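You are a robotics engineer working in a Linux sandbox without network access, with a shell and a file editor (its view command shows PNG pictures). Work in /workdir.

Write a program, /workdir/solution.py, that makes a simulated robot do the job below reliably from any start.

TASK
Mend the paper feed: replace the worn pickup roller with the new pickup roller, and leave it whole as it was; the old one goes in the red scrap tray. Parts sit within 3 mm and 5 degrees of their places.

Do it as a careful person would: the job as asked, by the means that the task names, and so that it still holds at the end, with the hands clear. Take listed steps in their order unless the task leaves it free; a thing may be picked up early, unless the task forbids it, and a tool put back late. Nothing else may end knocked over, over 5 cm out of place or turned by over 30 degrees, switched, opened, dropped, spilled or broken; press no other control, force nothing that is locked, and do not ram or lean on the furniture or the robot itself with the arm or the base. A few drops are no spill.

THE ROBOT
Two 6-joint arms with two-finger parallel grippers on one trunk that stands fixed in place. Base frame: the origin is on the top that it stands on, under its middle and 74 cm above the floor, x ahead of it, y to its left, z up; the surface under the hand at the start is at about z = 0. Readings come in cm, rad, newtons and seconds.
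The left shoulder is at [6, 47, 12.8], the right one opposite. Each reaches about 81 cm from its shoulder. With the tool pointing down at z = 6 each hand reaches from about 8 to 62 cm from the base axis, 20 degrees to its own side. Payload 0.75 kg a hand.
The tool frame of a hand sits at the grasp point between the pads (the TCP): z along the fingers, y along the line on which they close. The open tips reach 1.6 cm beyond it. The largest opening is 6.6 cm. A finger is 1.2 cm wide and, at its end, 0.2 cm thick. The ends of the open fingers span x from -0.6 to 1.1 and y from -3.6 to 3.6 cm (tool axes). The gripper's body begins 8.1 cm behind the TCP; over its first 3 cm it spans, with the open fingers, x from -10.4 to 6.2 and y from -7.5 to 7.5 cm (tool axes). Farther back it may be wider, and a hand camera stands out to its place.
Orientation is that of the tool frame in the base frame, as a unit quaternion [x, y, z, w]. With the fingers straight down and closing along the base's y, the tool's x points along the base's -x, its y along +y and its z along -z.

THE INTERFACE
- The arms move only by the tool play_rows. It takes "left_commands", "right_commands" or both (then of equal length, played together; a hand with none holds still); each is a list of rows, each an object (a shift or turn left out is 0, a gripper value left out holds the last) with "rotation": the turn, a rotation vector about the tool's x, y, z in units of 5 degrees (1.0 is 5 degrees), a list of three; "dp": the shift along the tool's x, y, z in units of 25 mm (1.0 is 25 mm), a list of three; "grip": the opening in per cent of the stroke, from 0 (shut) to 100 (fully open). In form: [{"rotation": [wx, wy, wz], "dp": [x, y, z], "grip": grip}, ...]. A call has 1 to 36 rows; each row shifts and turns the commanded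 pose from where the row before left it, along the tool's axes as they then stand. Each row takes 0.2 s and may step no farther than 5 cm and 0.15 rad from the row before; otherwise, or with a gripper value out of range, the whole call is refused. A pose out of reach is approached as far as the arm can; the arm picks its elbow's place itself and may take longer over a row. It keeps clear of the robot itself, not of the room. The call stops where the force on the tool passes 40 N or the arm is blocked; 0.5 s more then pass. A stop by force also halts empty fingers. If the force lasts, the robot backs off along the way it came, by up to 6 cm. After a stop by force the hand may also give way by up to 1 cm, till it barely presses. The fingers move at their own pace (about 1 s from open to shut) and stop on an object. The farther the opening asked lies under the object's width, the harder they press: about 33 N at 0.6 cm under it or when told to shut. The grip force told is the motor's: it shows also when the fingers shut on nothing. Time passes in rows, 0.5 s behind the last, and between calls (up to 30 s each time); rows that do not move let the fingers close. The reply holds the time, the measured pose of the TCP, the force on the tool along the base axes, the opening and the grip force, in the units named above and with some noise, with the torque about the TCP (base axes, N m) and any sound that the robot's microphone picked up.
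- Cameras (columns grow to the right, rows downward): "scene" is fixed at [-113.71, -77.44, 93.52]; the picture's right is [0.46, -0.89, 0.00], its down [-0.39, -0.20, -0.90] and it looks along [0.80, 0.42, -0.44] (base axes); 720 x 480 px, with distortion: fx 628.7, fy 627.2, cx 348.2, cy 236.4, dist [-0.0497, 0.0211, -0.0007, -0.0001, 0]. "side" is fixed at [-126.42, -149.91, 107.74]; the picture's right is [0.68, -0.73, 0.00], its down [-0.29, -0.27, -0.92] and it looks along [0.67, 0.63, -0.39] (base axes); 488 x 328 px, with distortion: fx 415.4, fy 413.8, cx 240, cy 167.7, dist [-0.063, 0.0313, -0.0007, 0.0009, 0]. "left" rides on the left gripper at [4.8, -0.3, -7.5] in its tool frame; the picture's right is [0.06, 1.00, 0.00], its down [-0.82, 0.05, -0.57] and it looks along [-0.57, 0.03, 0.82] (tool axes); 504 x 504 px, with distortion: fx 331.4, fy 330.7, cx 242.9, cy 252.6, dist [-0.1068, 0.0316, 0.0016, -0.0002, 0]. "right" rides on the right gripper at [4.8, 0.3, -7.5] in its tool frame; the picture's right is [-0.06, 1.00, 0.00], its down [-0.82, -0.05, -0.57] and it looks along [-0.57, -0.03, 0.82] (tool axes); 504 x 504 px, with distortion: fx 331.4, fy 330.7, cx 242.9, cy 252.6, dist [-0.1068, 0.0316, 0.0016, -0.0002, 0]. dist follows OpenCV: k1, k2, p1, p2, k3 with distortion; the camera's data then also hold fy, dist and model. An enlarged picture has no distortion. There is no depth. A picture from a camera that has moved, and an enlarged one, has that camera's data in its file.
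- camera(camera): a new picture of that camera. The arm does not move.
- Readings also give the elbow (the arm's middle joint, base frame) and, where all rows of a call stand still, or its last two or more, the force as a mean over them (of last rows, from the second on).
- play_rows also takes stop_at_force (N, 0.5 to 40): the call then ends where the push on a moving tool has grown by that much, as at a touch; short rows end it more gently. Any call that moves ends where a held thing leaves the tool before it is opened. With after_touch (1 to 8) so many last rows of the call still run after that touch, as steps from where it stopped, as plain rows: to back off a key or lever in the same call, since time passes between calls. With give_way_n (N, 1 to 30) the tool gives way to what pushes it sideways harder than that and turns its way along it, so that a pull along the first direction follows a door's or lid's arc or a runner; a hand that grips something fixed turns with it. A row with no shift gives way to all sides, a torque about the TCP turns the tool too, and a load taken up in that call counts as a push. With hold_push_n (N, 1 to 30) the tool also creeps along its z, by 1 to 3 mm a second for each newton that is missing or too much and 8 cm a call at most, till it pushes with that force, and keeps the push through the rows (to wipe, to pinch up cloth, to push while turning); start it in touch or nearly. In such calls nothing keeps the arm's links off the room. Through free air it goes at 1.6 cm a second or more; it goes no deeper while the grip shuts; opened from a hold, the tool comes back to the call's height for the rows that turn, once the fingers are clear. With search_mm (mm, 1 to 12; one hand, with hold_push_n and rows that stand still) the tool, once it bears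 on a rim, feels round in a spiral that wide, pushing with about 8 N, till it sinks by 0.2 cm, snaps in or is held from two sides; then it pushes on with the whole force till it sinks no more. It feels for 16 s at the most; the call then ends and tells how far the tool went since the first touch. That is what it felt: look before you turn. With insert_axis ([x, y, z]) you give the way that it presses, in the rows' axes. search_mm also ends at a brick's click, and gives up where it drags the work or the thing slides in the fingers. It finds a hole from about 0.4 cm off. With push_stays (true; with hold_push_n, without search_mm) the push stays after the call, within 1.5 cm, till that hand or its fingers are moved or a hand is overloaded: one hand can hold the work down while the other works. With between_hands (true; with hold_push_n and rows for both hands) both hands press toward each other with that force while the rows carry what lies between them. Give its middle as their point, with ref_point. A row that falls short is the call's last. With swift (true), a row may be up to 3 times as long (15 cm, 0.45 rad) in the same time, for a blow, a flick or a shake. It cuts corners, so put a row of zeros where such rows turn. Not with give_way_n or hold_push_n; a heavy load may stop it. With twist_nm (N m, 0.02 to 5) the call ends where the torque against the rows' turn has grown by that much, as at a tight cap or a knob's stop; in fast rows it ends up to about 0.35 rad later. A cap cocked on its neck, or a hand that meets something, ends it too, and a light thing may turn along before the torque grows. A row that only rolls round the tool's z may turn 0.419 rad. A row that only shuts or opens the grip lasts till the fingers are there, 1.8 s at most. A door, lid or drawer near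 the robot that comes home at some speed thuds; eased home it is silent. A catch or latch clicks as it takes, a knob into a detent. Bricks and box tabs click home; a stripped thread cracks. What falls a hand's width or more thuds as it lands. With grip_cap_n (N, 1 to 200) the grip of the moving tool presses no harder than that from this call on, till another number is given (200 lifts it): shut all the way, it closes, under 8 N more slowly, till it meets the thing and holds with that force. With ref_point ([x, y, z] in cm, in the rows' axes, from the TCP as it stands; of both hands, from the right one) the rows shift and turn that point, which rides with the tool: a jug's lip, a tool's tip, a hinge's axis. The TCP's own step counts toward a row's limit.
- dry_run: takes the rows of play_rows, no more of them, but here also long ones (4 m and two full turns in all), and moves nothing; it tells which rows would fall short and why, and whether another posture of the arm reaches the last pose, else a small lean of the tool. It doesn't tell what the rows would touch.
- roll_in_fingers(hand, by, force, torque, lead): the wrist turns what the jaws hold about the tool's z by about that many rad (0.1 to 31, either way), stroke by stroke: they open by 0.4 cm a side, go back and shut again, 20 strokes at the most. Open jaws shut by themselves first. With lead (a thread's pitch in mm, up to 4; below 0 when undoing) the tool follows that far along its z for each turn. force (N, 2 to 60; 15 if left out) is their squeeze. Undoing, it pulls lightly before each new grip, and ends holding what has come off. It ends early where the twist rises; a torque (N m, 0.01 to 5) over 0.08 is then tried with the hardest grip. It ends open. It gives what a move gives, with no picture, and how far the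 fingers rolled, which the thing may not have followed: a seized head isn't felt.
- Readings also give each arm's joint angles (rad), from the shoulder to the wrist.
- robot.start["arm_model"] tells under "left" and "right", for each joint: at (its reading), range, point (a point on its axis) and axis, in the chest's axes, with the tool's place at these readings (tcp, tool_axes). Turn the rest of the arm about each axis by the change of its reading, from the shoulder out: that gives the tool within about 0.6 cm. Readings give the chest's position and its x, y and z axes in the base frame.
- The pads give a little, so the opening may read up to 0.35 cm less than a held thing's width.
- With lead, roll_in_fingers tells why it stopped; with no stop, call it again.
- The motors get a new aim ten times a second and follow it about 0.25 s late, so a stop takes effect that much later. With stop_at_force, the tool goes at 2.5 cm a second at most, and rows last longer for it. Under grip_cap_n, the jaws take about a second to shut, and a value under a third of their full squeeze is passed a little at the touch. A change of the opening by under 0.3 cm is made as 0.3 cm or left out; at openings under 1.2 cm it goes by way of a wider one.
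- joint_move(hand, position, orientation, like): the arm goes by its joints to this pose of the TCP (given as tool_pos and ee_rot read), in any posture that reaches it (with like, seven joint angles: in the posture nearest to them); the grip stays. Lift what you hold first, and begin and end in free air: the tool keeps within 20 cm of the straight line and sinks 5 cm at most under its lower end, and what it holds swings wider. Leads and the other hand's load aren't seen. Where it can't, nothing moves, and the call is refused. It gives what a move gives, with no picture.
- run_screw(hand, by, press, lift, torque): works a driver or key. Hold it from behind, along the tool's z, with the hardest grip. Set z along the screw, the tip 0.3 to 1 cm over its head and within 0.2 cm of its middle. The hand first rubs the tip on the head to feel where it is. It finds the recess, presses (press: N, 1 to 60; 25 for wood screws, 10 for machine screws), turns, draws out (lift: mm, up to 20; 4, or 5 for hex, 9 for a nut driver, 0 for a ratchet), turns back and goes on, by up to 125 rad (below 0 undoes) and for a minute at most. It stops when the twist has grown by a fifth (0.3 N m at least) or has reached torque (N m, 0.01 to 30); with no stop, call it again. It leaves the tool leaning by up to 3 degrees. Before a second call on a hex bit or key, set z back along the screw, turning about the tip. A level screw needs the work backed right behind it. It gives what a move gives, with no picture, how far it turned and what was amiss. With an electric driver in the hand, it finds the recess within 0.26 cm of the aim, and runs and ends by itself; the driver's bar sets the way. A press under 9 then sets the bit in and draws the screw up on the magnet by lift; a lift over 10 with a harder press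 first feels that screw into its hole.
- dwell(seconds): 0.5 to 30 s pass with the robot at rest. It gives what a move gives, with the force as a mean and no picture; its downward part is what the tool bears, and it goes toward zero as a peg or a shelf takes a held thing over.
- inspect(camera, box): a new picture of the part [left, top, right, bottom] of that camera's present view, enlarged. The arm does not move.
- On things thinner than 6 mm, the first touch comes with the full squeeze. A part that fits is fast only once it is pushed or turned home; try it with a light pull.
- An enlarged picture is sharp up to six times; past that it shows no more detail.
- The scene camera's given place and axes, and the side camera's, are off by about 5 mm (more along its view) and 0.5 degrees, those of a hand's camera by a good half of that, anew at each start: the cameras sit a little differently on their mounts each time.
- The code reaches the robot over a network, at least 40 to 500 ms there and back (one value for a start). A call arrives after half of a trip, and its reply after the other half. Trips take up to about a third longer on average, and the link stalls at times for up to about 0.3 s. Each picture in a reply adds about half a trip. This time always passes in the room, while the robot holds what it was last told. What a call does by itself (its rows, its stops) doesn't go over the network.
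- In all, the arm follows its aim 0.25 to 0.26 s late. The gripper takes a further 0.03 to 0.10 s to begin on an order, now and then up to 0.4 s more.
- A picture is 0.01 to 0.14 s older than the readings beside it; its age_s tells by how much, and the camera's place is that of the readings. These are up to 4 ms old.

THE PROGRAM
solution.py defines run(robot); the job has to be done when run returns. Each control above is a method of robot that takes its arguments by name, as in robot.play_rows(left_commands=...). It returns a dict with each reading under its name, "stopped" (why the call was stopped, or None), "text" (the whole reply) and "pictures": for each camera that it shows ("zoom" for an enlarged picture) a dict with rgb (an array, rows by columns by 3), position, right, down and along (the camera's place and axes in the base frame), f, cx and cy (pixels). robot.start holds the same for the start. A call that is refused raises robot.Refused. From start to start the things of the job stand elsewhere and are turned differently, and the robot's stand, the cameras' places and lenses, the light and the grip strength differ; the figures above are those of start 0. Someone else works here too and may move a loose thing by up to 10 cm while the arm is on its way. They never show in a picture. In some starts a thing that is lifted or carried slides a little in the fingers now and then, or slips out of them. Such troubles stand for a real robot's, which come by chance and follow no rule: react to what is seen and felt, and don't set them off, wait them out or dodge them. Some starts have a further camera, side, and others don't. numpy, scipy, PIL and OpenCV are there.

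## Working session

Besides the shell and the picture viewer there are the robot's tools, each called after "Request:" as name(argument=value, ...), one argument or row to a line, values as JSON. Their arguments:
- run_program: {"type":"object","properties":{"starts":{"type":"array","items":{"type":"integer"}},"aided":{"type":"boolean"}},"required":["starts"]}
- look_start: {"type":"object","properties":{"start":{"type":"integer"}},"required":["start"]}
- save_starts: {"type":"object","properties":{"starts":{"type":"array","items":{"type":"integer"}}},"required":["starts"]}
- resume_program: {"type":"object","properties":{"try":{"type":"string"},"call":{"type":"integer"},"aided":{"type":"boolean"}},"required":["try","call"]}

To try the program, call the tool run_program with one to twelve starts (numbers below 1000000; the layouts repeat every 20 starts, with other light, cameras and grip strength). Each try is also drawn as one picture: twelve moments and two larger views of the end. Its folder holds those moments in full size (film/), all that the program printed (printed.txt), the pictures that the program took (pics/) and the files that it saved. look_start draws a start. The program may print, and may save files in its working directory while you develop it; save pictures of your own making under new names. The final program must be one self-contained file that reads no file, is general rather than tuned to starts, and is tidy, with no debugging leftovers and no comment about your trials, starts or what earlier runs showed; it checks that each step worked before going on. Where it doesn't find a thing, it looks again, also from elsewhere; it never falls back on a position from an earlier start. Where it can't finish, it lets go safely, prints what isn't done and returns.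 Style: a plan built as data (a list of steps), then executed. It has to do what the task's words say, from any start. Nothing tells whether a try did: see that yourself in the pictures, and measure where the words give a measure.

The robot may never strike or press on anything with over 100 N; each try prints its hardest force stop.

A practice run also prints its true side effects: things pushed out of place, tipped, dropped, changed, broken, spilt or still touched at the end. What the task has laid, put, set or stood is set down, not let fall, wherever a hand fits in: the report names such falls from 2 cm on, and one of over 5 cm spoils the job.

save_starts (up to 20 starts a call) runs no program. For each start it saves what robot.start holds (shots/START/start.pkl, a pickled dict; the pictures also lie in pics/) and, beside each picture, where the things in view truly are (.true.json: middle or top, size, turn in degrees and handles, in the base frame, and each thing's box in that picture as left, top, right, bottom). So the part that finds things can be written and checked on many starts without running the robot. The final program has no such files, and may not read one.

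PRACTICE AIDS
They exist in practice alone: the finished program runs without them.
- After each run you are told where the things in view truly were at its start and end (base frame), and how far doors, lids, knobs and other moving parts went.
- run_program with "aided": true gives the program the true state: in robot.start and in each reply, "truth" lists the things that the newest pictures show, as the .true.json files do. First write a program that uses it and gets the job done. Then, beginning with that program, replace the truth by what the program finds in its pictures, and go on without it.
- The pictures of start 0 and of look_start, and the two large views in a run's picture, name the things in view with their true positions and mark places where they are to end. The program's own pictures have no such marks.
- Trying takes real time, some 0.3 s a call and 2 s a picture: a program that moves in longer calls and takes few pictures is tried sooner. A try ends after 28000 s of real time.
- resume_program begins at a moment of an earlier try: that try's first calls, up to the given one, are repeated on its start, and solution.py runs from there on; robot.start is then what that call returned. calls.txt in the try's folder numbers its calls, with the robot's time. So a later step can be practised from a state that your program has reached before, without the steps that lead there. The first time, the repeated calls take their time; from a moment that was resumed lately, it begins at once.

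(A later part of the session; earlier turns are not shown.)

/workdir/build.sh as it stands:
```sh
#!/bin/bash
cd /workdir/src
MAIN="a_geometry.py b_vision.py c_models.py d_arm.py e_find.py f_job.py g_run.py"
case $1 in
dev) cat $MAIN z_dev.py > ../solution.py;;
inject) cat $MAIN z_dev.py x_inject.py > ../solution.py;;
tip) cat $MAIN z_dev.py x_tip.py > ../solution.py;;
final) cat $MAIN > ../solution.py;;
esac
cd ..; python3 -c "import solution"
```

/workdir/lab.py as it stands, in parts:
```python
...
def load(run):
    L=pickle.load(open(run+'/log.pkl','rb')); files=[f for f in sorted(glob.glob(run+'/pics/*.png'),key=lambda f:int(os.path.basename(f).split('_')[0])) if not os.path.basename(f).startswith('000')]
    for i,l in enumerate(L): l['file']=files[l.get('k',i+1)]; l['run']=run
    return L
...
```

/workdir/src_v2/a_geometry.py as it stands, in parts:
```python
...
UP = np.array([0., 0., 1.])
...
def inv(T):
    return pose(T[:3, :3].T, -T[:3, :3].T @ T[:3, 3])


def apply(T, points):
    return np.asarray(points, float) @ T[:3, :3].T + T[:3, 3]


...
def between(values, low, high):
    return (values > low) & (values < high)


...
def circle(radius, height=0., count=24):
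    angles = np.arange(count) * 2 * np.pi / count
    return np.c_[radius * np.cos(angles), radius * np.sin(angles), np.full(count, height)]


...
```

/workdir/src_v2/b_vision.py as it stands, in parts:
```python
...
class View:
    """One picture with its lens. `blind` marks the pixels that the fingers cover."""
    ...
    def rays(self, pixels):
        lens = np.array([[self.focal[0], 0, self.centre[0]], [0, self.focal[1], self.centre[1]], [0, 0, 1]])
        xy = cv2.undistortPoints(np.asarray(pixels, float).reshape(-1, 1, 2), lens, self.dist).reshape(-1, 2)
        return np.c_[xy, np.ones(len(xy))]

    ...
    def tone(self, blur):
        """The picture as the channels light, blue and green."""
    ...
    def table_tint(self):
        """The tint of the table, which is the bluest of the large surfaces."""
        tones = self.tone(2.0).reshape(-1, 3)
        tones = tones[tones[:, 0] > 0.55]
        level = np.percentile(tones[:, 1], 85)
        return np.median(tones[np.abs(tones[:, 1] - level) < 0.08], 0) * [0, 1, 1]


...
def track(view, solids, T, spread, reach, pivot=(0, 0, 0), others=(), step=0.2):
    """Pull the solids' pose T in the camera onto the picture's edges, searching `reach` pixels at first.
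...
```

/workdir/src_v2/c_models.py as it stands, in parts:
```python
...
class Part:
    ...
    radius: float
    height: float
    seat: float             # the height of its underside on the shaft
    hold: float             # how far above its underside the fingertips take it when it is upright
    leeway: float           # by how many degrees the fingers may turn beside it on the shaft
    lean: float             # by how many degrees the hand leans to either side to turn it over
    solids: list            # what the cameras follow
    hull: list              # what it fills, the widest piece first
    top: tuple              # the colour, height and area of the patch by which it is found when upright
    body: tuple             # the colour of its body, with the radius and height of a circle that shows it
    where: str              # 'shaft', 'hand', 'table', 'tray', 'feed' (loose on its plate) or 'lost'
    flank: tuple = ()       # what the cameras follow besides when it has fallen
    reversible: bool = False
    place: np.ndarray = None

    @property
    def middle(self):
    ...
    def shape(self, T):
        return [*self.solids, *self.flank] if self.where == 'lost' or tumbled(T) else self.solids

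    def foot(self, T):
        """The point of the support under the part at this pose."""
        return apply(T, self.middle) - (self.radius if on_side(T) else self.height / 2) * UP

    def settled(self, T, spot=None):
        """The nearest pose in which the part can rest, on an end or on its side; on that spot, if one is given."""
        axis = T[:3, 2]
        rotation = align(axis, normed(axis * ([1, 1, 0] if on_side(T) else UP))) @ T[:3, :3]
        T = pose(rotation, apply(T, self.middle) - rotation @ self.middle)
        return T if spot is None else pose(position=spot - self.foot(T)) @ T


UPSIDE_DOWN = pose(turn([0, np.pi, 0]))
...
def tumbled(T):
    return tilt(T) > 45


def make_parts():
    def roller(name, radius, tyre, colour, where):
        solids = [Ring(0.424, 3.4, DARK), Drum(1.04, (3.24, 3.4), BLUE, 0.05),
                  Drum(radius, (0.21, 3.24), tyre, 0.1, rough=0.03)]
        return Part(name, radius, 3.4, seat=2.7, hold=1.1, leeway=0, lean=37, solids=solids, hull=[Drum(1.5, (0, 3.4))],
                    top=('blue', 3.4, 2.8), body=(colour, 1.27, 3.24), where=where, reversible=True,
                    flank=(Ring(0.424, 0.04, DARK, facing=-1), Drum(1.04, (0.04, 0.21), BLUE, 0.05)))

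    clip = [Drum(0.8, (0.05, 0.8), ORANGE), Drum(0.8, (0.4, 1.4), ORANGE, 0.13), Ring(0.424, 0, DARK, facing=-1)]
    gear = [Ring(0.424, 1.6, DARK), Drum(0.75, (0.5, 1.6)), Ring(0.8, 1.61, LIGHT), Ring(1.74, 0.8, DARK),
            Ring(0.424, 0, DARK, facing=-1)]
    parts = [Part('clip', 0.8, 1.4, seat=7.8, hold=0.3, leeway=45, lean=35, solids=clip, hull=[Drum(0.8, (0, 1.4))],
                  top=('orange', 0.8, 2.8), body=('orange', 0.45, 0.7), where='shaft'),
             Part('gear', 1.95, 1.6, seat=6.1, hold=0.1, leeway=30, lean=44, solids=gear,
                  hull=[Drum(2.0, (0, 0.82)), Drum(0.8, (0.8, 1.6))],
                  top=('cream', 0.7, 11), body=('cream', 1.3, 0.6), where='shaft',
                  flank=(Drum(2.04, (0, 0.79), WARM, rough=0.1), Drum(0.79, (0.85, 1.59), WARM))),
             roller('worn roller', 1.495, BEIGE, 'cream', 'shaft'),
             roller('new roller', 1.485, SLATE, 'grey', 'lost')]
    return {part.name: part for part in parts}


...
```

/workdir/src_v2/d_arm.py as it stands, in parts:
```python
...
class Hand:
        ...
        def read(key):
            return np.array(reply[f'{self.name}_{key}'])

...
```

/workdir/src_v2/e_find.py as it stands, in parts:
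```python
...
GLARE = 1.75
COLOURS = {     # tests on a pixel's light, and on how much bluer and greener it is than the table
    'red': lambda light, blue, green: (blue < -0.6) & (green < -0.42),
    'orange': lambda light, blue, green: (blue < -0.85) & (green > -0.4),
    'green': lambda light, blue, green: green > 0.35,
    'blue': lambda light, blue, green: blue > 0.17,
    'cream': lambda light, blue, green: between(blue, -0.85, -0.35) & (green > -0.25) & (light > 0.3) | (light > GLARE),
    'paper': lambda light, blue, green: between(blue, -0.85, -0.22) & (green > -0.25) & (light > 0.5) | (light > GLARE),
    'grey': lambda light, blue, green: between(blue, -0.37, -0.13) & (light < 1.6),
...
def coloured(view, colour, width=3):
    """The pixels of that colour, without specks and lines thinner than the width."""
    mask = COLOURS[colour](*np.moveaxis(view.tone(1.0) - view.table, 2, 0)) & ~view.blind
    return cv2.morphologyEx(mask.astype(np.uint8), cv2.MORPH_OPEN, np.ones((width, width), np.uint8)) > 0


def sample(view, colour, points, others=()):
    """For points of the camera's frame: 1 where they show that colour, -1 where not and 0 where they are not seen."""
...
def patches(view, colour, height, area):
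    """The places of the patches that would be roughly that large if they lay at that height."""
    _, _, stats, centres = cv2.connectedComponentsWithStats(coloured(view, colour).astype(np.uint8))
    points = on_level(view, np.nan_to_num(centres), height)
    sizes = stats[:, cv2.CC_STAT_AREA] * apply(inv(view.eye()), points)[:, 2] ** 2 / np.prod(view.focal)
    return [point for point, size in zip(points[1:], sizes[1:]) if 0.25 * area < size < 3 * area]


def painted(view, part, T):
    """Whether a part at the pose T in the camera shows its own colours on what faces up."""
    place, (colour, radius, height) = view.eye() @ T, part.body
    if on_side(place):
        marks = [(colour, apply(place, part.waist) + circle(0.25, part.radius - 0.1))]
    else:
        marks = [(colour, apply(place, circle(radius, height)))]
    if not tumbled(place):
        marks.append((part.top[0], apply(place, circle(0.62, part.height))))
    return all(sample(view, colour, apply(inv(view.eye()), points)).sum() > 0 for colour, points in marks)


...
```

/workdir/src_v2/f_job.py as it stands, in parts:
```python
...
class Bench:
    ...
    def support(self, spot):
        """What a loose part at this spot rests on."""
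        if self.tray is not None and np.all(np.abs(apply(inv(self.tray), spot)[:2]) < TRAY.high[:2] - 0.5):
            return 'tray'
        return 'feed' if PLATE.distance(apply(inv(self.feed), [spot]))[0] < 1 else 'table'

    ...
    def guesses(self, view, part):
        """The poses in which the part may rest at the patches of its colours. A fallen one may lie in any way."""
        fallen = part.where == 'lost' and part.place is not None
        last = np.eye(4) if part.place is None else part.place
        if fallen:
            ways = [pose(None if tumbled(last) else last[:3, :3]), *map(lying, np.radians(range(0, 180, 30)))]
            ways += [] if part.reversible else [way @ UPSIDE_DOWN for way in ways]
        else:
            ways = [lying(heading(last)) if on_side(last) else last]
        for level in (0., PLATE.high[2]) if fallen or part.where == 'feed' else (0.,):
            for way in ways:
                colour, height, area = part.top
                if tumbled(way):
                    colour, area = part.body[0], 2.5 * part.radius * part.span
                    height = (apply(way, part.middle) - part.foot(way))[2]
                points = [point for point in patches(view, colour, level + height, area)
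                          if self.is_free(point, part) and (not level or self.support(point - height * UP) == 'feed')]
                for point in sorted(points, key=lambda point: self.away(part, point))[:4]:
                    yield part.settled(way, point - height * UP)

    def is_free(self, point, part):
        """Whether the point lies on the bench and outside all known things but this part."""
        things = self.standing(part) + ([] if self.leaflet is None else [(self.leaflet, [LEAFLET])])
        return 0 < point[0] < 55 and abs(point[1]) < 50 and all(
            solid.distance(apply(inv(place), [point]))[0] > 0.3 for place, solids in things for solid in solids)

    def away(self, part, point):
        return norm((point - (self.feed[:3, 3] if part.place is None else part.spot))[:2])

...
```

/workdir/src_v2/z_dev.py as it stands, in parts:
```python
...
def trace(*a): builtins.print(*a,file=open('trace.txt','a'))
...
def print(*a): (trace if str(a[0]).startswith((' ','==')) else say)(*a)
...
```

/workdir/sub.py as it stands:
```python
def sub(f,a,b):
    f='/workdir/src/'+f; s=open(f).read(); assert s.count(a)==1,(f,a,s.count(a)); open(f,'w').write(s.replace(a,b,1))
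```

View /workdir/v/m.png

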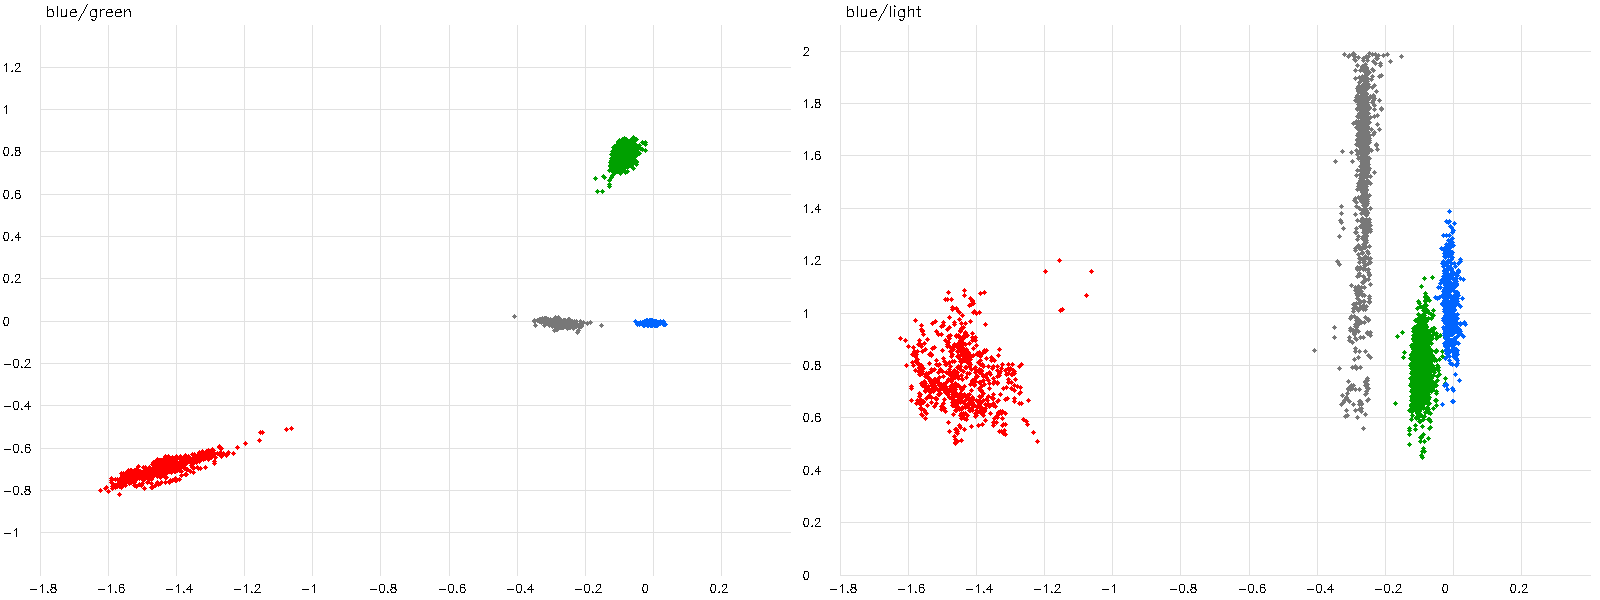

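```bash
cd /workdir && python3 - <<'E'
from sub import sub
sub('e_find.py',"""    'red': lambda light, blue, green: (blue < -0.6) & (green < -0.42),
    'orange': lambda light, blue, green: (blue < -0.85) & (green > -0.4),
""","""    'red': lambda light, blue, green: (blue < -0.7) & (green < 0.4 * blue + 0.05),
    'orange': lambda light, blue, green: (blue < -0.85) & (green > 0.4 * blue + 0.05),
""")
sub('e_find.py',"""    'paper': lambda""","""    'sheen': lambda light, blue, green: between(blue, -0.85, -0.12) & (green > -0.25) & (light > 0.7) | (light > GLARE),
    'paper': lambda""")
sub('e_find.py',"""        marks = [(colour, apply(place, part.waist) + circle(0.25, part.radius - 0.1))]
    else:
        marks = [(colour, apply(place, circle(radius, height)))]
""","""        marks = [([colour], apply(place, part.waist) + circle(0.25, part.radius - 0.1))]
    else:
        marks = [([colour], apply(place, circle(radius, height)))]
""")
sub('e_find.py',"""    return all(sample(view, colour, apply(inv(view.eye()), points)).sum() > 0 for colour, points in marks)
""","""    return all(any(sample(view, colour, apply(inv(view.eye()), points)).sum() > 0 for colour in colours)
               for colours, points in marks)
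""")
sub('c_models.py',"# the colour, height and area of the patch by which it is found when upright","# the possible colours, height and area of the patch by which it is found when upright")
sub('c_models.py',"top=('blue', 3.4, 2.8)","top=(['blue'], 3.4, 2.8)")
sub('c_models.py',"top=('orange', 0.8, 2.8)","top=(['orange'], 0.8, 2.8)")
sub('c_models.py',"top=('cream', 0.7, 11)","top=(['cream', 'sheen'], 0.7, 11)")
sub('f_job.py',"""                colour, height, area = part.top
                if tumbled(way):
                    colour, area = part.body[0], 2.5 * part.radius * part.span
                    height = (apply(way, part.middle) - part.foot(way))[2]
                points = [point for point in patches(view, colour, level + height, area)
                          if self.is_free(point, part) and (not level or self.support(point - height * UP) == 'feed')]
                for point in sorted(points, key=lambda point: self.away(part, point))[:4]:
                    yield part.settled(way, point - height * UP)
""","""                colours, height, area = part.top
                if tumbled(way):
                    colours, area = part.body[:1], 2.5 * part.radius * part.span
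                    height = (apply(way, part.middle) - part.foot(way))[2]
                for colour in colours:
                    spots = [point - height * UP for point in patches(view, colour, level + height, area)
                             if self.is_free(point, part)]
                    spots = [spot for spot in spots if not level or self.support(spot) == 'feed']
                    for spot in sorted(spots, key=lambda spot: self.away(part, spot))[:4]:
                        yield part.settled(way, spot)
""")
E
grep -n "\.top" src/*.py; awk 'length>120{print FILENAME": "FNR}' src/[a-g]*.py
cat > t31.py <<'E'
from lab import *
import json
run='runs/026_start80012'
def V(n):
    j=json.load(open(f'{run}/pics/{n}.json')); v=View(dict(j,rgb=cv2.imread(f'{run}/pics/{n}.png')[:,:,::-1].copy())); v.eye=lambda s=None:v.told; return v
T=V('000_right').table_tint(); g=make_parts()['gear']; g.where='lost'
old=make_parts()['gear']; old.top=(['cream'],)+old.top[1:]
for f in sorted(glob.glob(run+'/pics/*zoom.png')):
    n=os.path.basename(f)[:-4]
    if not 200<int(n[:3])<290 or n[:3] in ('251','255'): continue
    v=V(n); v.table=T
    m=coloured(v,'sheen'); k,lab,st,c=cv2.connectedComponentsWithStats(m.astype(np.uint8)); i=1+st[1:,4].argmax()
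    # range from the patch's width
    ray=v.rays([c[i]])[0]; depth=4.0*v.focal[0]/st[i,2]; P=apply(v.told,ray*depth)
    res=[]
    for way,h in ((np.eye(4),0.6),(UPSIDE_DOWN,1.1)):
        fit=track(v,g.shape(way),inv(v.told)@g.settled(way,P-h*UP),[0.5,0.5,0.8,0.03,0.03,0.001],20,g.middle,(),0.1)
        res.append('share %.2f support %4.0f old %-5s new %-5s'%(fit.share,fit.support,painted(v,old,fit.pose),painted(v,g,fit.pose)))
    t=(v.tone(1.0)-T)[m]; print(n,'| up:',res[0],'| flipped:',res[1],'| blue pct',np.percentile(t[:,1],[5,50,95,99]).round(2))
E
python3 t31.py
```

```text
src/e_find.py:56:        marks.append((part.top[0], apply(place, circle(0.62, part.height))))
src/f_job.py:193:                colours, height, area = part.top
202_zoom | up: share 0.90 support  395 old False new True  | flipped: share 0.74 support  119 old True  new True  | blue pct [-0.49 -0.38 -0.23 -0.17]
204_zoom | up: share 0.90 support  391 old False new True  | flipped: share 0.75 support  127 old True  new True  | blue pct [-0.49 -0.38 -0.23 -0.17]
209_zoom | up: share 0.90 support  393 old True  new True  | flipped: share 0.75 support  129 old True  new True  | blue pct [-0.49 -0.41 -0.29 -0.19]
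212_zoom | up: share 0.94 support  435 old True  new True  | flipped: share 0.75 support  127 old True  new True  | blue pct [-0.5  -0.42 -0.32 -0.2 ]
217_zoom | up: share 0.90 support  393 old False new True  | flipped: share 0.74 support  119 old True  new True  | blue pct [-0.49 -0.39 -0.23 -0.18]
219_zoom | up: share 0.90 support  395 old False new True  | flipped: share 0.73 support  117 old True  new True  | blue pct [-0.49 -0.39 -0.24 -0.18]
223_zoom | up: share 0.90 support  397 old True  new True  | flipped: share 0.75 support  129 old True  new True  | blue pct [-0.48 -0.41 -0.3  -0.2 ]
227_zoom | up: share 0.94 support  433 old False new True  | flipped: share 0.75 support  125 old True  new True  | blue pct [-0.5  -0.42 -0.32 -0.2 ]
230_zoom | up: share 0.95 support  439 old True  new True  | flipped: share 0.74 support  123 old True  new True  | blue pct [-0.51 -0.41 -0.31 -0.2 ]
233_zoom | up: share 0.94 support  431 old False new True  | flipped: share 0.75 support  125 old True  new True  | blue pct [-0.5  -0.41 -0.3  -0.2 ]
238_zoom | up: share 0.90 support  393 old True  new True  | flipped: share 0.75 support  127 old True  new True  | blue pct [-0.49 -0.39 -0.24 -0.18]
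244_zoom | up: share 0.91 support  403 old True  new True  | flipped: share 0.73 support  115 old True  new True  | blue pct [-0.49 -0.42 -0.34 -0.21]
277_zoom | up: share 0.90 support  397 old True  new True  | flipped: share 0.82 support  161 old True  new True  | blue pct [-0.47 -0.38 -0.22 -0.16]
280_zoom | up: share 0.90 support  391 old False new True  | flipped: share 0.80 support  153 old True  new True  | blue pct [-0.47 -0.38 -0.22 -0.16]
284_zoom | up: share 0.91 support  399 old False new True  | flipped: share 0.82 support  161 old True  new True  | blue pct [-0.47 -0.4  -0.27 -0.17]
288_zoom | up: share 0.25 support -223 old True  new True  | flipped: share 0.79 support  149 old True  new True  | blue pct [-0.49 -0.43 -0.33 -0.23]
```

```bash
cd /workdir && ./build.sh dev
```

```text
(no output)
```

Request:
run_program(
  starts=[100012,100113,100200,100301,100402,100503,100604,100705,100806,100907,101008,101109],
  aided=true,
)

```text
start 100012: the program ran to its end; ended at 326 s after 279 calls; force stops 0; side effects: none; picture: runs/028_start100012/film.png
truly, at the start (base frame, cm): brake roller middle [19.0, -17.6, 4.4], turned -90.0 degrees; new pickup roller middle [27.0, -8.6, 1.7], turned -77.0 degrees; feed gear middle [19.0, -14.4, 6.9], turned -90.0 degrees; green shaft clip middle [19.0, -17.6, 6.9], turned -90.0 degrees; orange shaft clip middle [19.0, -14.4, 8.5], turned -90.0 degrees; worn pickup roller middle [19.0, -14.4, 4.4], turned -90.0 degrees; red scrap tray top [17.6, 3.3, 0.4], turned -68.0 degrees; box of gel pens middle [53.0, 41.0, 1.3], turned -82.0 degrees; leaflet middle [43.8, -9.6, 13.3], turned -85.0 degrees; ream of copy paper middle [50.8, -67.3, 7.5], turned 2.0 degrees; box of label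 rolls middle [55.0, 80.0, 3.1], turned -97.0 degrees; ream of copy paper middle [51.0, -67.0, 2.5], turned -2.0 degrees
truly, at the end (base frame, cm): brake roller middle [19.0, -17.6, 4.4], turned -90.0 degrees; new pickup roller middle [19.0, -14.4, 4.4], turned 12.0 degrees; feed gear middle [19.0, -14.4, 6.9], turned -90.0 degrees; green shaft clip middle [19.0, -17.6, 6.9], turned -90.0 degrees; orange shaft clip middle [19.0, -14.4, 8.5], turned -90.0 degrees; worn pickup roller middle [17.7, 3.6, 2.1], turned -103.0 degrees; red scrap tray top [17.6, 3.4, 0.4], turned -68.0 degrees; leaflet middle [43.8, -9.6, 13.3], turned -85.0 degrees; box of gel pens middle [53.0, 41.0, 1.3], turned -82.0 degrees; scrap tray middle [17.6, 3.4, 1.2], turned -68.0 degrees; ream of copy paper middle [50.8, -67.3, 7.5], turned 2.0 degrees
#279 The paper feed is mended. 
#279 cpu 31.898647433999997

start 100113: the program ran to its end; ended at 370 s after 285 calls; force stops 0; side effects: none; picture: runs/028_start100113/film.png
truly, at the start (base frame, cm): brake roller middle [19.0, -17.6, 4.4], turned -90.0 degrees; new pickup roller middle [28.6, -22.9, 1.7], turned 37.0 degrees; feed gear middle [19.0, -14.4, 6.9], turned -90.0 degrees; green shaft clip middle [19.0, -17.5, 6.9], turned -90.0 degrees; orange shaft clip middle [19.0, -14.4, 8.5], turned -90.0 degrees; worn pickup roller middle [19.0, -14.4, 4.4], turned -90.0 degrees; red scrap tray top [13.8, 7.6, 0.4], turned -66.0 degrees; box of gel pens middle [53.0, 41.0, 1.3], turned -82.0 degrees; leaflet middle [44.1, -16.1, 13.3], turned -89.0 degrees; ream of copy paper middle [50.8, -67.3, 7.5], turned 2.0 degrees
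truly, at the end (base frame, cm): brake roller middle [19.0, -17.6, 4.4], turned -90.0 degrees; new pickup roller middle [19.0, -14.4, 4.4], turned 52.0 degrees; feed gear middle [19.0, -14.4, 6.9], turned -90.0 degrees; green shaft clip middle [19.0, -17.5, 6.9], turned -90.0 degrees; orange shaft clip middle [19.0, -14.4, 8.5], turned -90.0 degrees; worn pickup roller middle [14.1, 7.5, 2.1], turned -90.0 degrees; red scrap tray top [13.8, 7.6, 0.4], turned -66.0 degrees; leaflet middle [44.1, -16.1, 13.3], turned -89.0 degrees; box of gel pens middle [53.0, 41.0, 1.3], turned -82.0 degrees; scrap tray middle [13.8, 7.6, 1.2], turned -66.0 degrees; ream of copy paper middle [50.8, -67.3, 7.5], turned 2.0 degrees
#285 The paper feed is mended. 
#285 cpu 30.575463991

start 100200: the program ran to its end; ended at 412 s after 349 calls; force stops 0; side effects: none; picture: runs/028_start100200/film.png
truly, at the start (base frame, cm): brake roller middle [29.0, -12.6, 4.4], turned -90.0 degrees; new pickup roller middle [13.6, -7.1, 1.7], turned 142.0 degrees; feed gear middle [29.0, -9.4, 6.9], turned -90.0 degrees; green shaft clip middle [29.0, -12.5, 6.9], turned -90.0 degrees; orange shaft clip middle [29.0, -9.4, 8.5], turned -90.0 degrees; worn pickup roller middle [29.0, -9.4, 4.4], turned -90.0 degrees; red scrap tray top [28.7, 12.8, 0.4], turned -77.0 degrees; scrap tray middle [28.7, 12.8, 1.2], turned -77.0 degrees; leaflet middle [55.6, -18.9, 13.3], turned -98.0 degrees
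truly, at the end (base frame, cm): brake roller middle [29.0, -12.6, 4.4], turned -90.0 degrees; new pickup roller middle [29.0, -9.4, 4.4], turned 143.0 degrees; feed gear middle [29.0, -9.4, 6.9], turned -91.0 degrees; green shaft clip middle [29.0, -12.5, 6.9], turned -90.0 degrees; orange shaft clip middle [29.0, -9.4, 8.5], turned -91.0 degrees; worn pickup roller middle [28.5, 14.0, 2.1], turned -165.0 degrees; red scrap tray top [28.6, 12.9, 0.4], turned -77.0 degrees; scrap tray middle [28.6, 12.9, 1.2], turned -77.0 degrees; leaflet middle [55.6, -18.9, 13.3], turned -98.0 degrees
#349 The paper feed is mended. 
#349 cpu 39.206059359

start 100301: the program ran to its end; ended at 314 s after 309 calls; force stops 0; side effects: none; picture: runs/028_start100301/film.png
truly, at the start (base frame, cm): brake roller middle [34.0, 2.4, 4.4], turned -90.0 degrees; new pickup roller middle [25.2, -2.1, 1.7], turned 131.0 degrees; feed gear middle [34.0, 5.6, 6.9], turned -90.0 degrees; green shaft clip middle [34.0, 2.4, 6.9], turned -90.0 degrees; orange shaft clip middle [34.0, 5.6, 8.5], turned -90.0 degrees; worn pickup roller middle [34.0, 5.6, 4.4], turned -90.0 degrees; red scrap tray top [30.3, 27.2, 0.4], turned -63.0 degrees; scrap tray middle [30.3, 27.2, 1.2], turned -63.0 degrees; leaflet middle [58.4, 13.3, 13.3], turned -78.0 degrees
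truly, at the end (base frame, cm): brake roller middle [34.0, 2.4, 4.4], turned -90.0 degrees; new pickup roller middle [34.0, 5.6, 4.4], turned 131.0 degrees; feed gear middle [34.0, 5.6, 6.9], turned -90.0 degrees; green shaft clip middle [34.0, 2.4, 6.9], turned -90.0 degrees; orange shaft clip middle [34.0, 5.6, 8.5], turned -89.0 degrees; worn pickup roller middle [30.1, 27.5, 2.1], turned -89.0 degrees; red scrap tray top [30.3, 27.2, 0.4], turned -63.0 degrees; scrap tray middle [30.3, 27.2, 1.2], turned -63.0 degrees; leaflet middle [58.4, 13.3, 13.3], turned -78.0 degrees
#309 The paper feed is mended. 
#309 cpu 34.667971942

start 100402: the program ran to its end; ended at 393 s after 339 calls; force stops 0; side effects: none; picture: runs/028_start100402/film.png
truly, at the start (base frame, cm): brake roller middle [29.0, -12.6, 4.4], turned -90.0 degrees; new pickup roller middle [31.7, -24.4, 1.7], turned -90.0 degrees; feed gear middle [29.0, -9.4, 6.9], turned -90.0 degrees; green shaft clip middle [29.0, -12.6, 6.9], turned -90.0 degrees; orange shaft clip middle [29.0, -9.4, 8.5], turned -90.0 degrees; worn pickup roller middle [29.0, -9.4, 4.4], turned -90.0 degrees; red scrap tray top [26.8, 7.7, 0.4], turned -64.0 degrees; scrap tray middle [26.8, 7.7, 1.2], turned -64.0 degrees; leaflet middle [57.2, -12.7, 13.3], turned -76.0 degrees
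truly, at the end (base frame, cm): brake roller middle [29.0, -12.6, 4.4], turned -90.0 degrees; new pickup roller middle [29.0, -9.4, 4.4], turned -90.0 degrees; feed gear middle [29.0, -9.4, 6.9], turned -90.0 degrees; green shaft clip middle [29.0, -12.6, 6.9], turned -90.0 degrees; orange shaft clip middle [29.0, -9.4, 8.5], turned -96.0 degrees; worn pickup roller middle [26.5, 8.0, 2.1], turned -121.0 degrees; red scrap tray top [26.8, 7.9, 0.4], turned -64.0 degrees; scrap tray middle [26.8, 7.9, 1.2], turned -64.0 degrees; leaflet middle [57.2, -12.7, 13.3], turned -76.0 degrees
#339 The paper feed is mended. 
#339 cpu 37.592838275999995

start 100503: the program ran to its end; ended at 379 s after 384 calls; force stops 0; side effects: none; picture: runs/028_start100503/film.png
truly, at the start (base frame, cm): brake roller middle [24.0, -7.6, 4.4], turned -90.0 degrees; new pickup roller middle [24.2, 7.2, 1.7], turned 108.0 degrees; feed gear middle [24.0, -4.4, 6.9], turned -90.0 degrees; green shaft clip middle [24.0, -7.6, 6.9], turned -90.0 degrees; orange shaft clip middle [24.0, -4.4, 8.5], turned -90.0 degrees; worn pickup roller middle [24.0, -4.4, 4.4], turned -90.0 degrees; red scrap tray top [12.9, 17.5, 0.4], turned -123.0 degrees; leaflet middle [43.3, 1.7, 13.3], turned -89.0 degrees; scrap tray middle [12.9, 17.5, 1.2], turned -123.0 degrees
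truly, at the end (base frame, cm): brake roller middle [24.0, -7.6, 4.4], turned -90.0 degrees; new pickup roller middle [24.0, -4.4, 4.4], turned -72.0 degrees; feed gear middle [24.0, -4.4, 6.9], turned -90.0 degrees; green shaft clip middle [24.0, -7.6, 6.9], turned -90.0 degrees; orange shaft clip middle [24.0, -4.4, 8.5], turned -90.0 degrees; worn pickup roller middle [12.9, 17.5, 2.1], turned -90.0 degrees; red scrap tray top [12.9, 17.5, 0.4], turned -123.0 degrees; scrap tray middle [12.9, 17.5, 1.2], turned -123.0 degrees; leaflet middle [43.3, 1.7, 13.3], turned -89.0 degrees; ream of copy paper middle [55.8, -57.3, 7.5], turned 2.0 degrees
#384 The paper feed is mended. 
#384 cpu 42.414160487

start 100604: the program ran to its end; ended at 396 s after 349 calls; force stops 0; side effects: none; picture: runs/028_start100604/film.png
truly, at the start (base frame, cm): brake roller middle [34.0, -7.6, 4.4], turned -90.0 degrees; new pickup roller middle [38.9, -20.3, 1.7], turned -172.0 degrees; feed gear middle [34.0, -4.4, 6.9], turned -90.0 degrees; green shaft clip middle [34.0, -7.5, 6.9], turned -90.0 degrees; orange shaft clip middle [34.0, -4.4, 8.5], turned -90.0 degrees; worn pickup roller middle [34.0, -4.4, 4.4], turned -90.0 degrees; red scrap tray top [29.7, 14.9, 0.4], turned -63.0 degrees; scrap tray middle [29.7, 14.9, 1.2], turned -63.0 degrees; leaflet middle [60.7, 6.5, 13.3], turned -77.0 degrees
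truly, at the end (base frame, cm): brake roller middle [34.0, -7.6, 4.4], turned -90.0 degrees; new pickup roller middle [34.0, -4.4, 4.4], turned -172.0 degrees; feed gear middle [34.0, -4.4, 6.9], turned -90.0 degrees; green shaft clip middle [34.0, -7.5, 6.9], turned -90.0 degrees; orange shaft clip middle [34.0, -4.4, 8.5], turned -105.0 degrees; worn pickup roller middle [29.6, 14.9, 2.1], turned -79.0 degrees; red scrap tray top [29.7, 14.9, 0.4], turned -63.0 degrees; scrap tray middle [29.7, 14.9, 1.2], turned -63.0 degrees
#349 The paper feed is mended. 
#349 cpu 37.351061351999995

start 100705: the program ran to its end; ended at 454 s after 341 calls; force stops 0; side effects: none; picture: runs/028_start100705/film.png
truly, at the start (base frame, cm): brake roller middle [29.0, -12.6, 4.4], turned -90.0 degrees; new pickup roller middle [29.4, -24.3, 1.7], turned 106.0 degrees; feed gear middle [29.0, -9.4, 6.9], turned -90.0 degrees; green shaft clip middle [29.0, -12.6, 6.9], turned -90.0 degrees; orange shaft clip middle [29.0, -9.4, 8.5], turned -90.0 degrees; worn pickup roller middle [29.0, -9.4, 4.4], turned -90.0 degrees; red scrap tray top [27.9, 7.9, 0.4], turned -78.0 degrees; leaflet middle [55.6, -12.9, 13.3], turned -76.0 degrees; box of gel pens middle [63.0, 46.0, 1.3], turned -82.0 degrees
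truly, at the end (base frame, cm): brake roller middle [29.0, -12.6, 4.4], turned -90.0 degrees; new pickup roller middle [29.0, -9.4, 4.4], turned 106.0 degrees; feed gear middle [29.0, -9.4, 6.9], turned -91.0 degrees; green shaft clip middle [29.0, -12.6, 6.9], turned -90.0 degrees; orange shaft clip middle [29.0, -9.4, 8.5], turned -92.0 degrees; worn pickup roller middle [28.0, 8.1, 2.1], turned -120.0 degrees; red scrap tray top [28.0, 7.9, 0.4], turned -78.0 degrees; scrap tray middle [28.0, 7.9, 1.2], turned -78.0 degrees; leaflet middle [55.6, -12.9, 13.3], turned -76.0 degrees
#341 The paper feed is mended. 
#341 cpu 36.306496147000004

start 100806: the program ran to its end; ended at 403 s after 358 calls; force stops 0; side effects: none; picture: runs/028_start100806/film.png
truly, at the start (base frame, cm): brake roller middle [29.0, -7.6, 4.4], turned -90.0 degrees; new pickup roller middle [17.7, -9.2, 1.7], turned 48.0 degrees; feed gear middle [29.0, -4.4, 6.9], turned -90.0 degrees; green shaft clip middle [29.0, -7.6, 6.9], turned -90.0 degrees; orange shaft clip middle [29.0, -4.4, 8.5], turned -90.0 degrees; worn pickup roller middle [29.0, -4.4, 4.4], turned -90.0 degrees; red scrap tray top [26.6, 19.8, 0.4], turned -98.0 degrees; leaflet middle [53.8, -10.1, 13.3], turned -101.0 degrees; scrap tray middle [26.6, 19.8, 1.2], turned -98.0 degrees
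truly, at the end (base frame, cm): brake roller middle [29.0, -7.6, 4.4], turned -90.0 degrees; new pickup roller middle [29.0, -4.4, 4.4], turned 98.0 degrees; feed gear middle [29.0, -4.4, 6.9], turned -90.0 degrees; orange shaft clip middle [29.0, -4.4, 8.5], turned -90.0 degrees; worn pickup roller middle [26.8, 20.9, 2.1], turned 89.0 degrees; red scrap tray top [26.5, 20.0, 0.4], turned -98.0 degrees; scrap tray middle [26.5, 20.0, 1.2], turned -98.0 degrees; leaflet middle [53.8, -10.1, 13.3], turned -101.0 degrees
#358 The paper feed is mended. 
#358 cpu 40.104564563

start 100907: the program ran to its end; ended at 393 s after 351 calls; force stops 0; side effects: none; picture: runs/028_start100907/film.png
truly, at the start (base frame, cm): brake roller middle [29.0, -7.6, 4.4], turned -90.0 degrees; new pickup roller middle [27.3, -27.5, 1.7], turned -159.0 degrees; feed gear middle [29.0, -4.4, 6.9], turned -90.0 degrees; green shaft clip middle [29.0, -7.6, 6.9], turned -90.0 degrees; orange shaft clip middle [29.0, -4.4, 8.5], turned -90.0 degrees; worn pickup roller middle [29.0, -4.4, 4.4], turned -90.0 degrees; red scrap tray top [33.7, 14.2, 0.4], turned -70.0 degrees; scrap tray middle [33.7, 14.2, 1.2], turned -70.0 degrees; leaflet middle [56.9, -15.7, 13.3], turned -91.0 degrees
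truly, at the end (base frame, cm): brake roller middle [29.0, -7.6, 4.4], turned -90.0 degrees; new pickup roller middle [29.0, -4.4, 4.4], turned -159.0 degrees; feed gear middle [29.0, -4.4, 6.9], turned -93.0 degrees; green shaft clip middle [29.0, -7.6, 6.9], turned -90.0 degrees; orange shaft clip middle [29.0, -4.4, 8.5], turned -91.0 degrees; worn pickup roller middle [33.5, 14.6, 2.1], turned -92.0 degrees; red scrap tray top [33.6, 14.3, 0.4], turned -70.0 degrees; scrap tray middle [33.6, 14.3, 1.2], turned -70.0 degrees; leaflet middle [56.9, -15.7, 13.3], turned -91.0 degrees
#351 The paper feed is mended. 
#351 cpu 39.219916496

start 101008: the program ran to its end; ended at 528 s after 357 calls; force stops 0; side effects: none; picture: runs/028_start101008/film.png
truly, at the start (base frame, cm): brake roller middle [34.0, -12.6, 4.4], turned -90.0 degrees; new pickup roller middle [30.6, -25.7, 1.7], turned -30.0 degrees; feed gear middle [34.0, -9.4, 6.9], turned -90.0 degrees; green shaft clip middle [34.0, -12.6, 6.9], turned -90.0 degrees; orange shaft clip middle [34.0, -9.4, 8.5], turned -90.0 degrees; worn pickup roller middle [34.0, -9.4, 4.4], turned -90.0 degrees; red scrap tray top [34.5, 18.1, 0.4], turned -90.0 degrees; scrap tray middle [34.5, 18.1, 1.2], turned -90.0 degrees; leaflet middle [62.7, -0.4, 13.3], turned -95.0 degrees
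truly, at the end (base frame, cm): brake roller middle [34.0, -12.6, 4.4], turned -90.0 degrees; new pickup roller middle [34.0, -9.4, 4.4], turned -31.0 degrees; feed gear middle [34.0, -9.4, 6.9], turned -93.0 degrees; green shaft clip middle [34.0, -12.6, 6.9], turned -90.0 degrees; orange shaft clip middle [34.0, -9.4, 8.5], turned -91.0 degrees; worn pickup roller middle [34.5, 18.3, 2.1], turned -94.0 degrees; red scrap tray top [34.4, 18.2, 0.4], turned -90.0 degrees; scrap tray middle [34.4, 18.2, 1.2], turned -90.0 degrees
#357 The paper feed is mended. 
#357 cpu 38.295929903

start 101109: the program ran to its end; ended at 403 s after 339 calls; force stops 0; side effects: none; picture: runs/028_start101109/film.png
truly, at the start (base frame, cm): brake roller middle [29.0, -17.6, 4.4], turned -90.0 degrees; new pickup roller middle [35.7, -28.7, 1.7], turned -13.0 degrees; feed gear middle [29.0, -14.4, 6.9], turned -90.0 degrees; green shaft clip middle [29.0, -17.6, 6.9], turned -90.0 degrees; orange shaft clip middle [29.0, -14.4, 8.5], turned -90.0 degrees; worn pickup roller middle [29.0, -14.4, 4.4], turned -90.0 degrees; red scrap tray top [27.6, 13.6, 0.4], turned -124.0 degrees; box of gel pens middle [63.0, 41.0, 1.3], turned -82.0 degrees; leaflet middle [60.8, -12.9, 13.3], turned -88.0 degrees; scrap tray middle [27.6, 13.6, 1.2], turned -124.0 degrees
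truly, at the end (base frame, cm): brake roller middle [29.0, -17.6, 4.4], turned -90.0 degrees; new pickup roller middle [29.0, -14.4, 4.4], turned -12.0 degrees; feed gear middle [29.0, -14.4, 6.9], turned -93.0 degrees; green shaft clip middle [29.0, -17.6, 6.9], turned -90.0 degrees; orange shaft clip middle [29.0, -14.4, 8.5], turned -90.0 degrees; worn pickup roller middle [27.9, 13.8, 2.1], turned -92.0 degrees; red scrap tray top [27.6, 13.5, 0.4], turned -124.0 degrees; scrap tray middle [27.6, 13.5, 1.2], turned -124.0 degrees; leaflet middle [60.8, -12.9, 13.3], turned -88.0 degrees
#339 The paper feed is mended. 
#339 cpu 37.419380923
```

```bash
cd /workdir && cat > t32.py <<'E'
import glob,re,sys,pickle,numpy as np
for run in sorted(glob.glob('runs/%s_*'%sys.argv[1])):
    T=open(run+'/trace.txt').read().split('\n'); L=pickle.load(open(run+'/log.pkl','rb'))
    lo={}
    for l in L:
        best={}
        for w,P,s in l['fits']: best[w]=max(best.get(w,0),s)
        zoom=l['pic'].get('dist') is None
        for w,s in best.items():
            if w=='feed' and s>0.3 or zoom: lo.setdefault(w,[]).append((round(s,2),l['n']))
    F=max(float(re.findall(r'-?\d+\.?\d*',t.split(' F ')[1].split(']')[0])[2]) for t in T if ' F [' in t)
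    print(run[9:],'unpainted',sum('not painted' in t for t in T),'refused',sum('update refused' in t for t in T),'noaim',sum('no aim' in t for t in T),'search',sum('search_mm' in t for t in T),'Fmax',F,{w[:4]:min(v) for w,v in lo.items()})
E
python3 t32.py 028 | sed 's/np.float64//g'; ./build.sh tip
```

```text
start100012 unpainted 0 refused 0 noaim 0 search 1 Fmax 20.5 {'feed': ((0.85), 3), 'new ': ((0.76), 137), 'clip': ((0.94), 248), 'gear': ((0.73), 208), 'worn': ((0.09), 92)}
start100113 unpainted 0 refused 0 noaim 0 search 0 Fmax 20.3 {'feed': ((0.83), 3), 'new ': ((0.75), 167), 'clip': ((0.96), 253), 'gear': ((0.76), 218), 'worn': ((0.86), 91)}
start100200 unpainted 0 refused 0 noaim 0 search 0 Fmax 15.4 {'feed': ((0.82), 3), 'new ': ((0.81), 226), 'clip': ((0.94), 317), 'gear': ((0.75), 281), 'worn': ((0.82), 101)}
start100301 unpainted 0 refused 0 noaim 0 search 0 Fmax 15.9 {'feed': ((0.86), 5), 'new ': ((0.68), 182), 'clip': ((0.94), 256), 'gear': ((0.73), 229), 'worn': ((0.79), 109)}
start100402 unpainted 0 refused 0 noaim 0 search 0 Fmax 15.5 {'feed': ((0.77), 3), 'new ': ((0.78), 191), 'clip': ((0.91), 306), 'gear': ((0.75), 60), 'worn': ((0.85), 96)}
start100503 unpainted 0 refused 0 noaim 0 search 0 Fmax 16.8 {'feed': ((0.82), 3), 'new ': ((0.77), 264), 'clip': ((0.94), 354), 'gear': ((0.72), 311), 'worn': ((0.78), 102)}
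start100604 unpainted 0 refused 0 noaim 0 search 0 Fmax 14.6 {'feed': ((0.79), 3), 'new ': ((0.82), 196), 'clip': ((1.0), 32), 'gear': ((0.7), 275), 'worn': ((0.75), 102)}
start100705 unpainted 0 refused 0 noaim 0 search 0 Fmax 15.0 {'feed': ((0.84), 3), 'new ': ((0.72), 191), 'clip': ((0.99), 340), 'gear': ((0.78), 266), 'worn': ((0.85), 99)}
start100806 unpainted 0 refused 0 noaim 0 search 0 Fmax 17.5 {'feed': ((0.78), 3), 'new ': (0, 181), 'clip': ((0.91), 357), 'gear': ((0.77), 287), 'worn': ((0.9), 151)}
start100907 unpainted 0 refused 0 noaim 0 search 0 Fmax 15.7 {'feed': ((0.81), 3), 'new ': ((0.8), 223), 'clip': ((0.89), 313), 'gear': ((0.79), 276), 'worn': ((0.7), 103)}
start101008 unpainted 0 refused 0 noaim 0 search 0 Fmax 15.5 {'feed': ((0.8), 3), 'new ': ((0.7), 225), 'clip': ((0.92), 320), 'gear': ((0.73), 278), 'worn': ((0.82), 102)}
start101109 unpainted 0 refused 0 noaim 0 search 0 Fmax 15.9 {'feed': ((0.79), 3), 'new ': ((0.68), 218), 'clip': ((0.93), 306), 'gear': ((0.77), 264), 'worn': ((0.86), 98)}
```

Request:
run_program(
  starts=[12,110013],
  aided=true,
)

```text
start 12: the program ran to its end; ended at 265 s after 154 calls; force stops 0; side effects: none; picture: runs/029_start12/film.png
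truly, at the start (base frame, cm): brake roller middle [19.0, -17.6, 4.4], turned -90.0 degrees; new pickup roller middle [27.0, -8.6, 1.7], turned -77.0 degrees; feed gear middle [19.0, -14.4, 6.9], turned -90.0 degrees; green shaft clip middle [19.0, -17.6, 6.9], turned -90.0 degrees; orange shaft clip middle [19.0, -14.4, 8.5], turned -90.0 degrees; worn pickup roller middle [19.0, -14.4, 4.4], turned -90.0 degrees; red scrap tray top [17.6, 3.3, 0.4], turned -68.0 degrees; box of gel pens middle [53.0, 41.0, 1.3], turned -82.0 degrees; leaflet middle [43.8, -9.6, 13.3], turned -85.0 degrees; box of label rolls middle [55.0, 80.0, 3.1], turned -97.0 degrees; ream of copy paper middle [50.8, -67.3, 7.5], turned 2.0 degrees; scrap tray middle [17.6, 3.3, 1.2], turned -68.0 degrees
truly, at the end (base frame, cm): brake roller middle [19.0, -17.6, 4.4], turned -90.0 degrees; new pickup roller middle [27.0, -8.6, 1.7], turned -77.0 degrees; feed gear middle [27.7, -28.8, 0.8], turned -92.0 degrees; green shaft clip middle [19.0, -17.6, 6.9], turned -90.0 degrees; orange shaft clip middle [14.2, -28.5, 0.7], turned -132.0 degrees; worn pickup roller middle [19.0, -14.4, 4.4], turned -90.0 degrees; red scrap tray top [17.6, 3.3, 0.4], turned -68.0 degrees; leaflet middle [43.8, -9.6, 13.3], turned -85.0 degrees; box of gel pens middle [53.0, 41.0, 1.3], turned -82.0 degrees; scrap tray middle [17.6, 3.3, 1.2], turned -68.0 degrees; ream of copy paper middle [50.8, -67.3, 7.5], turned 2.0 degrees
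#62 TIP clip lean -36 
#82   now 90 true 86 
#98 TIP clip lean -35 
#117   now 180 true 180 
#132 TIP gear lean -43 
#132 tip gear: there is no room to set the gear down 
#133 TIP gear lean -43 
#133 tip gear: there is no room to set the gear down 
#133 TIP gear lean -43 
#133 tip gear: there is no room to set the gear down 
#133 TIP gear lean -43 
#133 tip gear: there is no room to set the gear down 
#133 TIP gear lean -43 
#133 tip gear: there is no room to set the gear down 
#154 Not done: tip gear; worn; tip worn; put the worn roller in the scrap tray; tip new; fit the new roller; put the gear back; put the clip back and press it home; take the hands away. 
#154 cpu 93.396029586

start 110013: the program ran to its end; ended at 291 s after 155 calls; force stops 0; side effects: none; picture: runs/029_start110013/film.png
truly, at the start (base frame, cm): brake roller middle [19.0, -17.6, 4.4], turned -90.0 degrees; new pickup roller middle [28.6, -22.9, 1.7], turned 37.0 degrees; feed gear middle [19.0, -14.4, 6.9], turned -90.0 degrees; green shaft clip middle [19.0, -17.6, 6.9], turned -90.0 degrees; orange shaft clip middle [19.0, -14.4, 8.5], turned -90.0 degrees; worn pickup roller middle [19.0, -14.4, 4.4], turned -90.0 degrees; red scrap tray top [13.8, 7.6, 0.4], turned -66.0 degrees; leaflet middle [44.1, -16.1, 13.3], turned -89.0 degrees; box of gel pens middle [53.0, 41.0, 1.3], turned -82.0 degrees; ream of copy paper middle [50.8, -67.3, 7.5], turned 2.0 degrees
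truly, at the end (base frame, cm): brake roller middle [19.0, -17.6, 4.4], turned -90.0 degrees; new pickup roller middle [28.6, -22.9, 1.7], turned 37.0 degrees; feed gear middle [27.2, -32.0, 0.8], turned -93.0 degrees; green shaft clip middle [19.0, -17.6, 6.9], turned -90.0 degrees; orange shaft clip middle [11.9, -28.2, 0.7], turned -145.0 degrees; worn pickup roller middle [19.0, -14.4, 4.4], turned -92.0 degrees; red scrap tray top [13.8, 7.6, 0.4], turned -66.0 degrees; leaflet middle [44.1, -16.1, 13.3], turned -89.0 degrees; box of gel pens middle [53.0, 41.0, 1.3], turned -82.0 degrees; scrap tray middle [13.8, 7.6, 1.2], turned -66.0 degrees
#62 TIP clip lean -36 
#83   now 90 true 86 
#99 TIP clip lean -36 
#119   now 180 true 180 
#134 TIP gear lean -42 
#134 tip gear: there is no room to set the gear down 
#135 TIP gear lean -42 
#135 tip gear: there is no room to set the gear down 
#135 TIP gear lean -42 
#135 tip gear: there is no room to set the gear down 
#135 TIP gear lean -42 
#135 tip gear: there is no room to set the gear down 
#135 TIP gear lean -42 
#135 tip gear: there is no room to set the gear down 
#155 Not done: tip gear; worn; tip worn; put the worn roller in the scrap tray; tip new; fit the new roller; put the gear back; put the clip back and press it home; take the hands away. 
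#155 cpu 116.044897062
```

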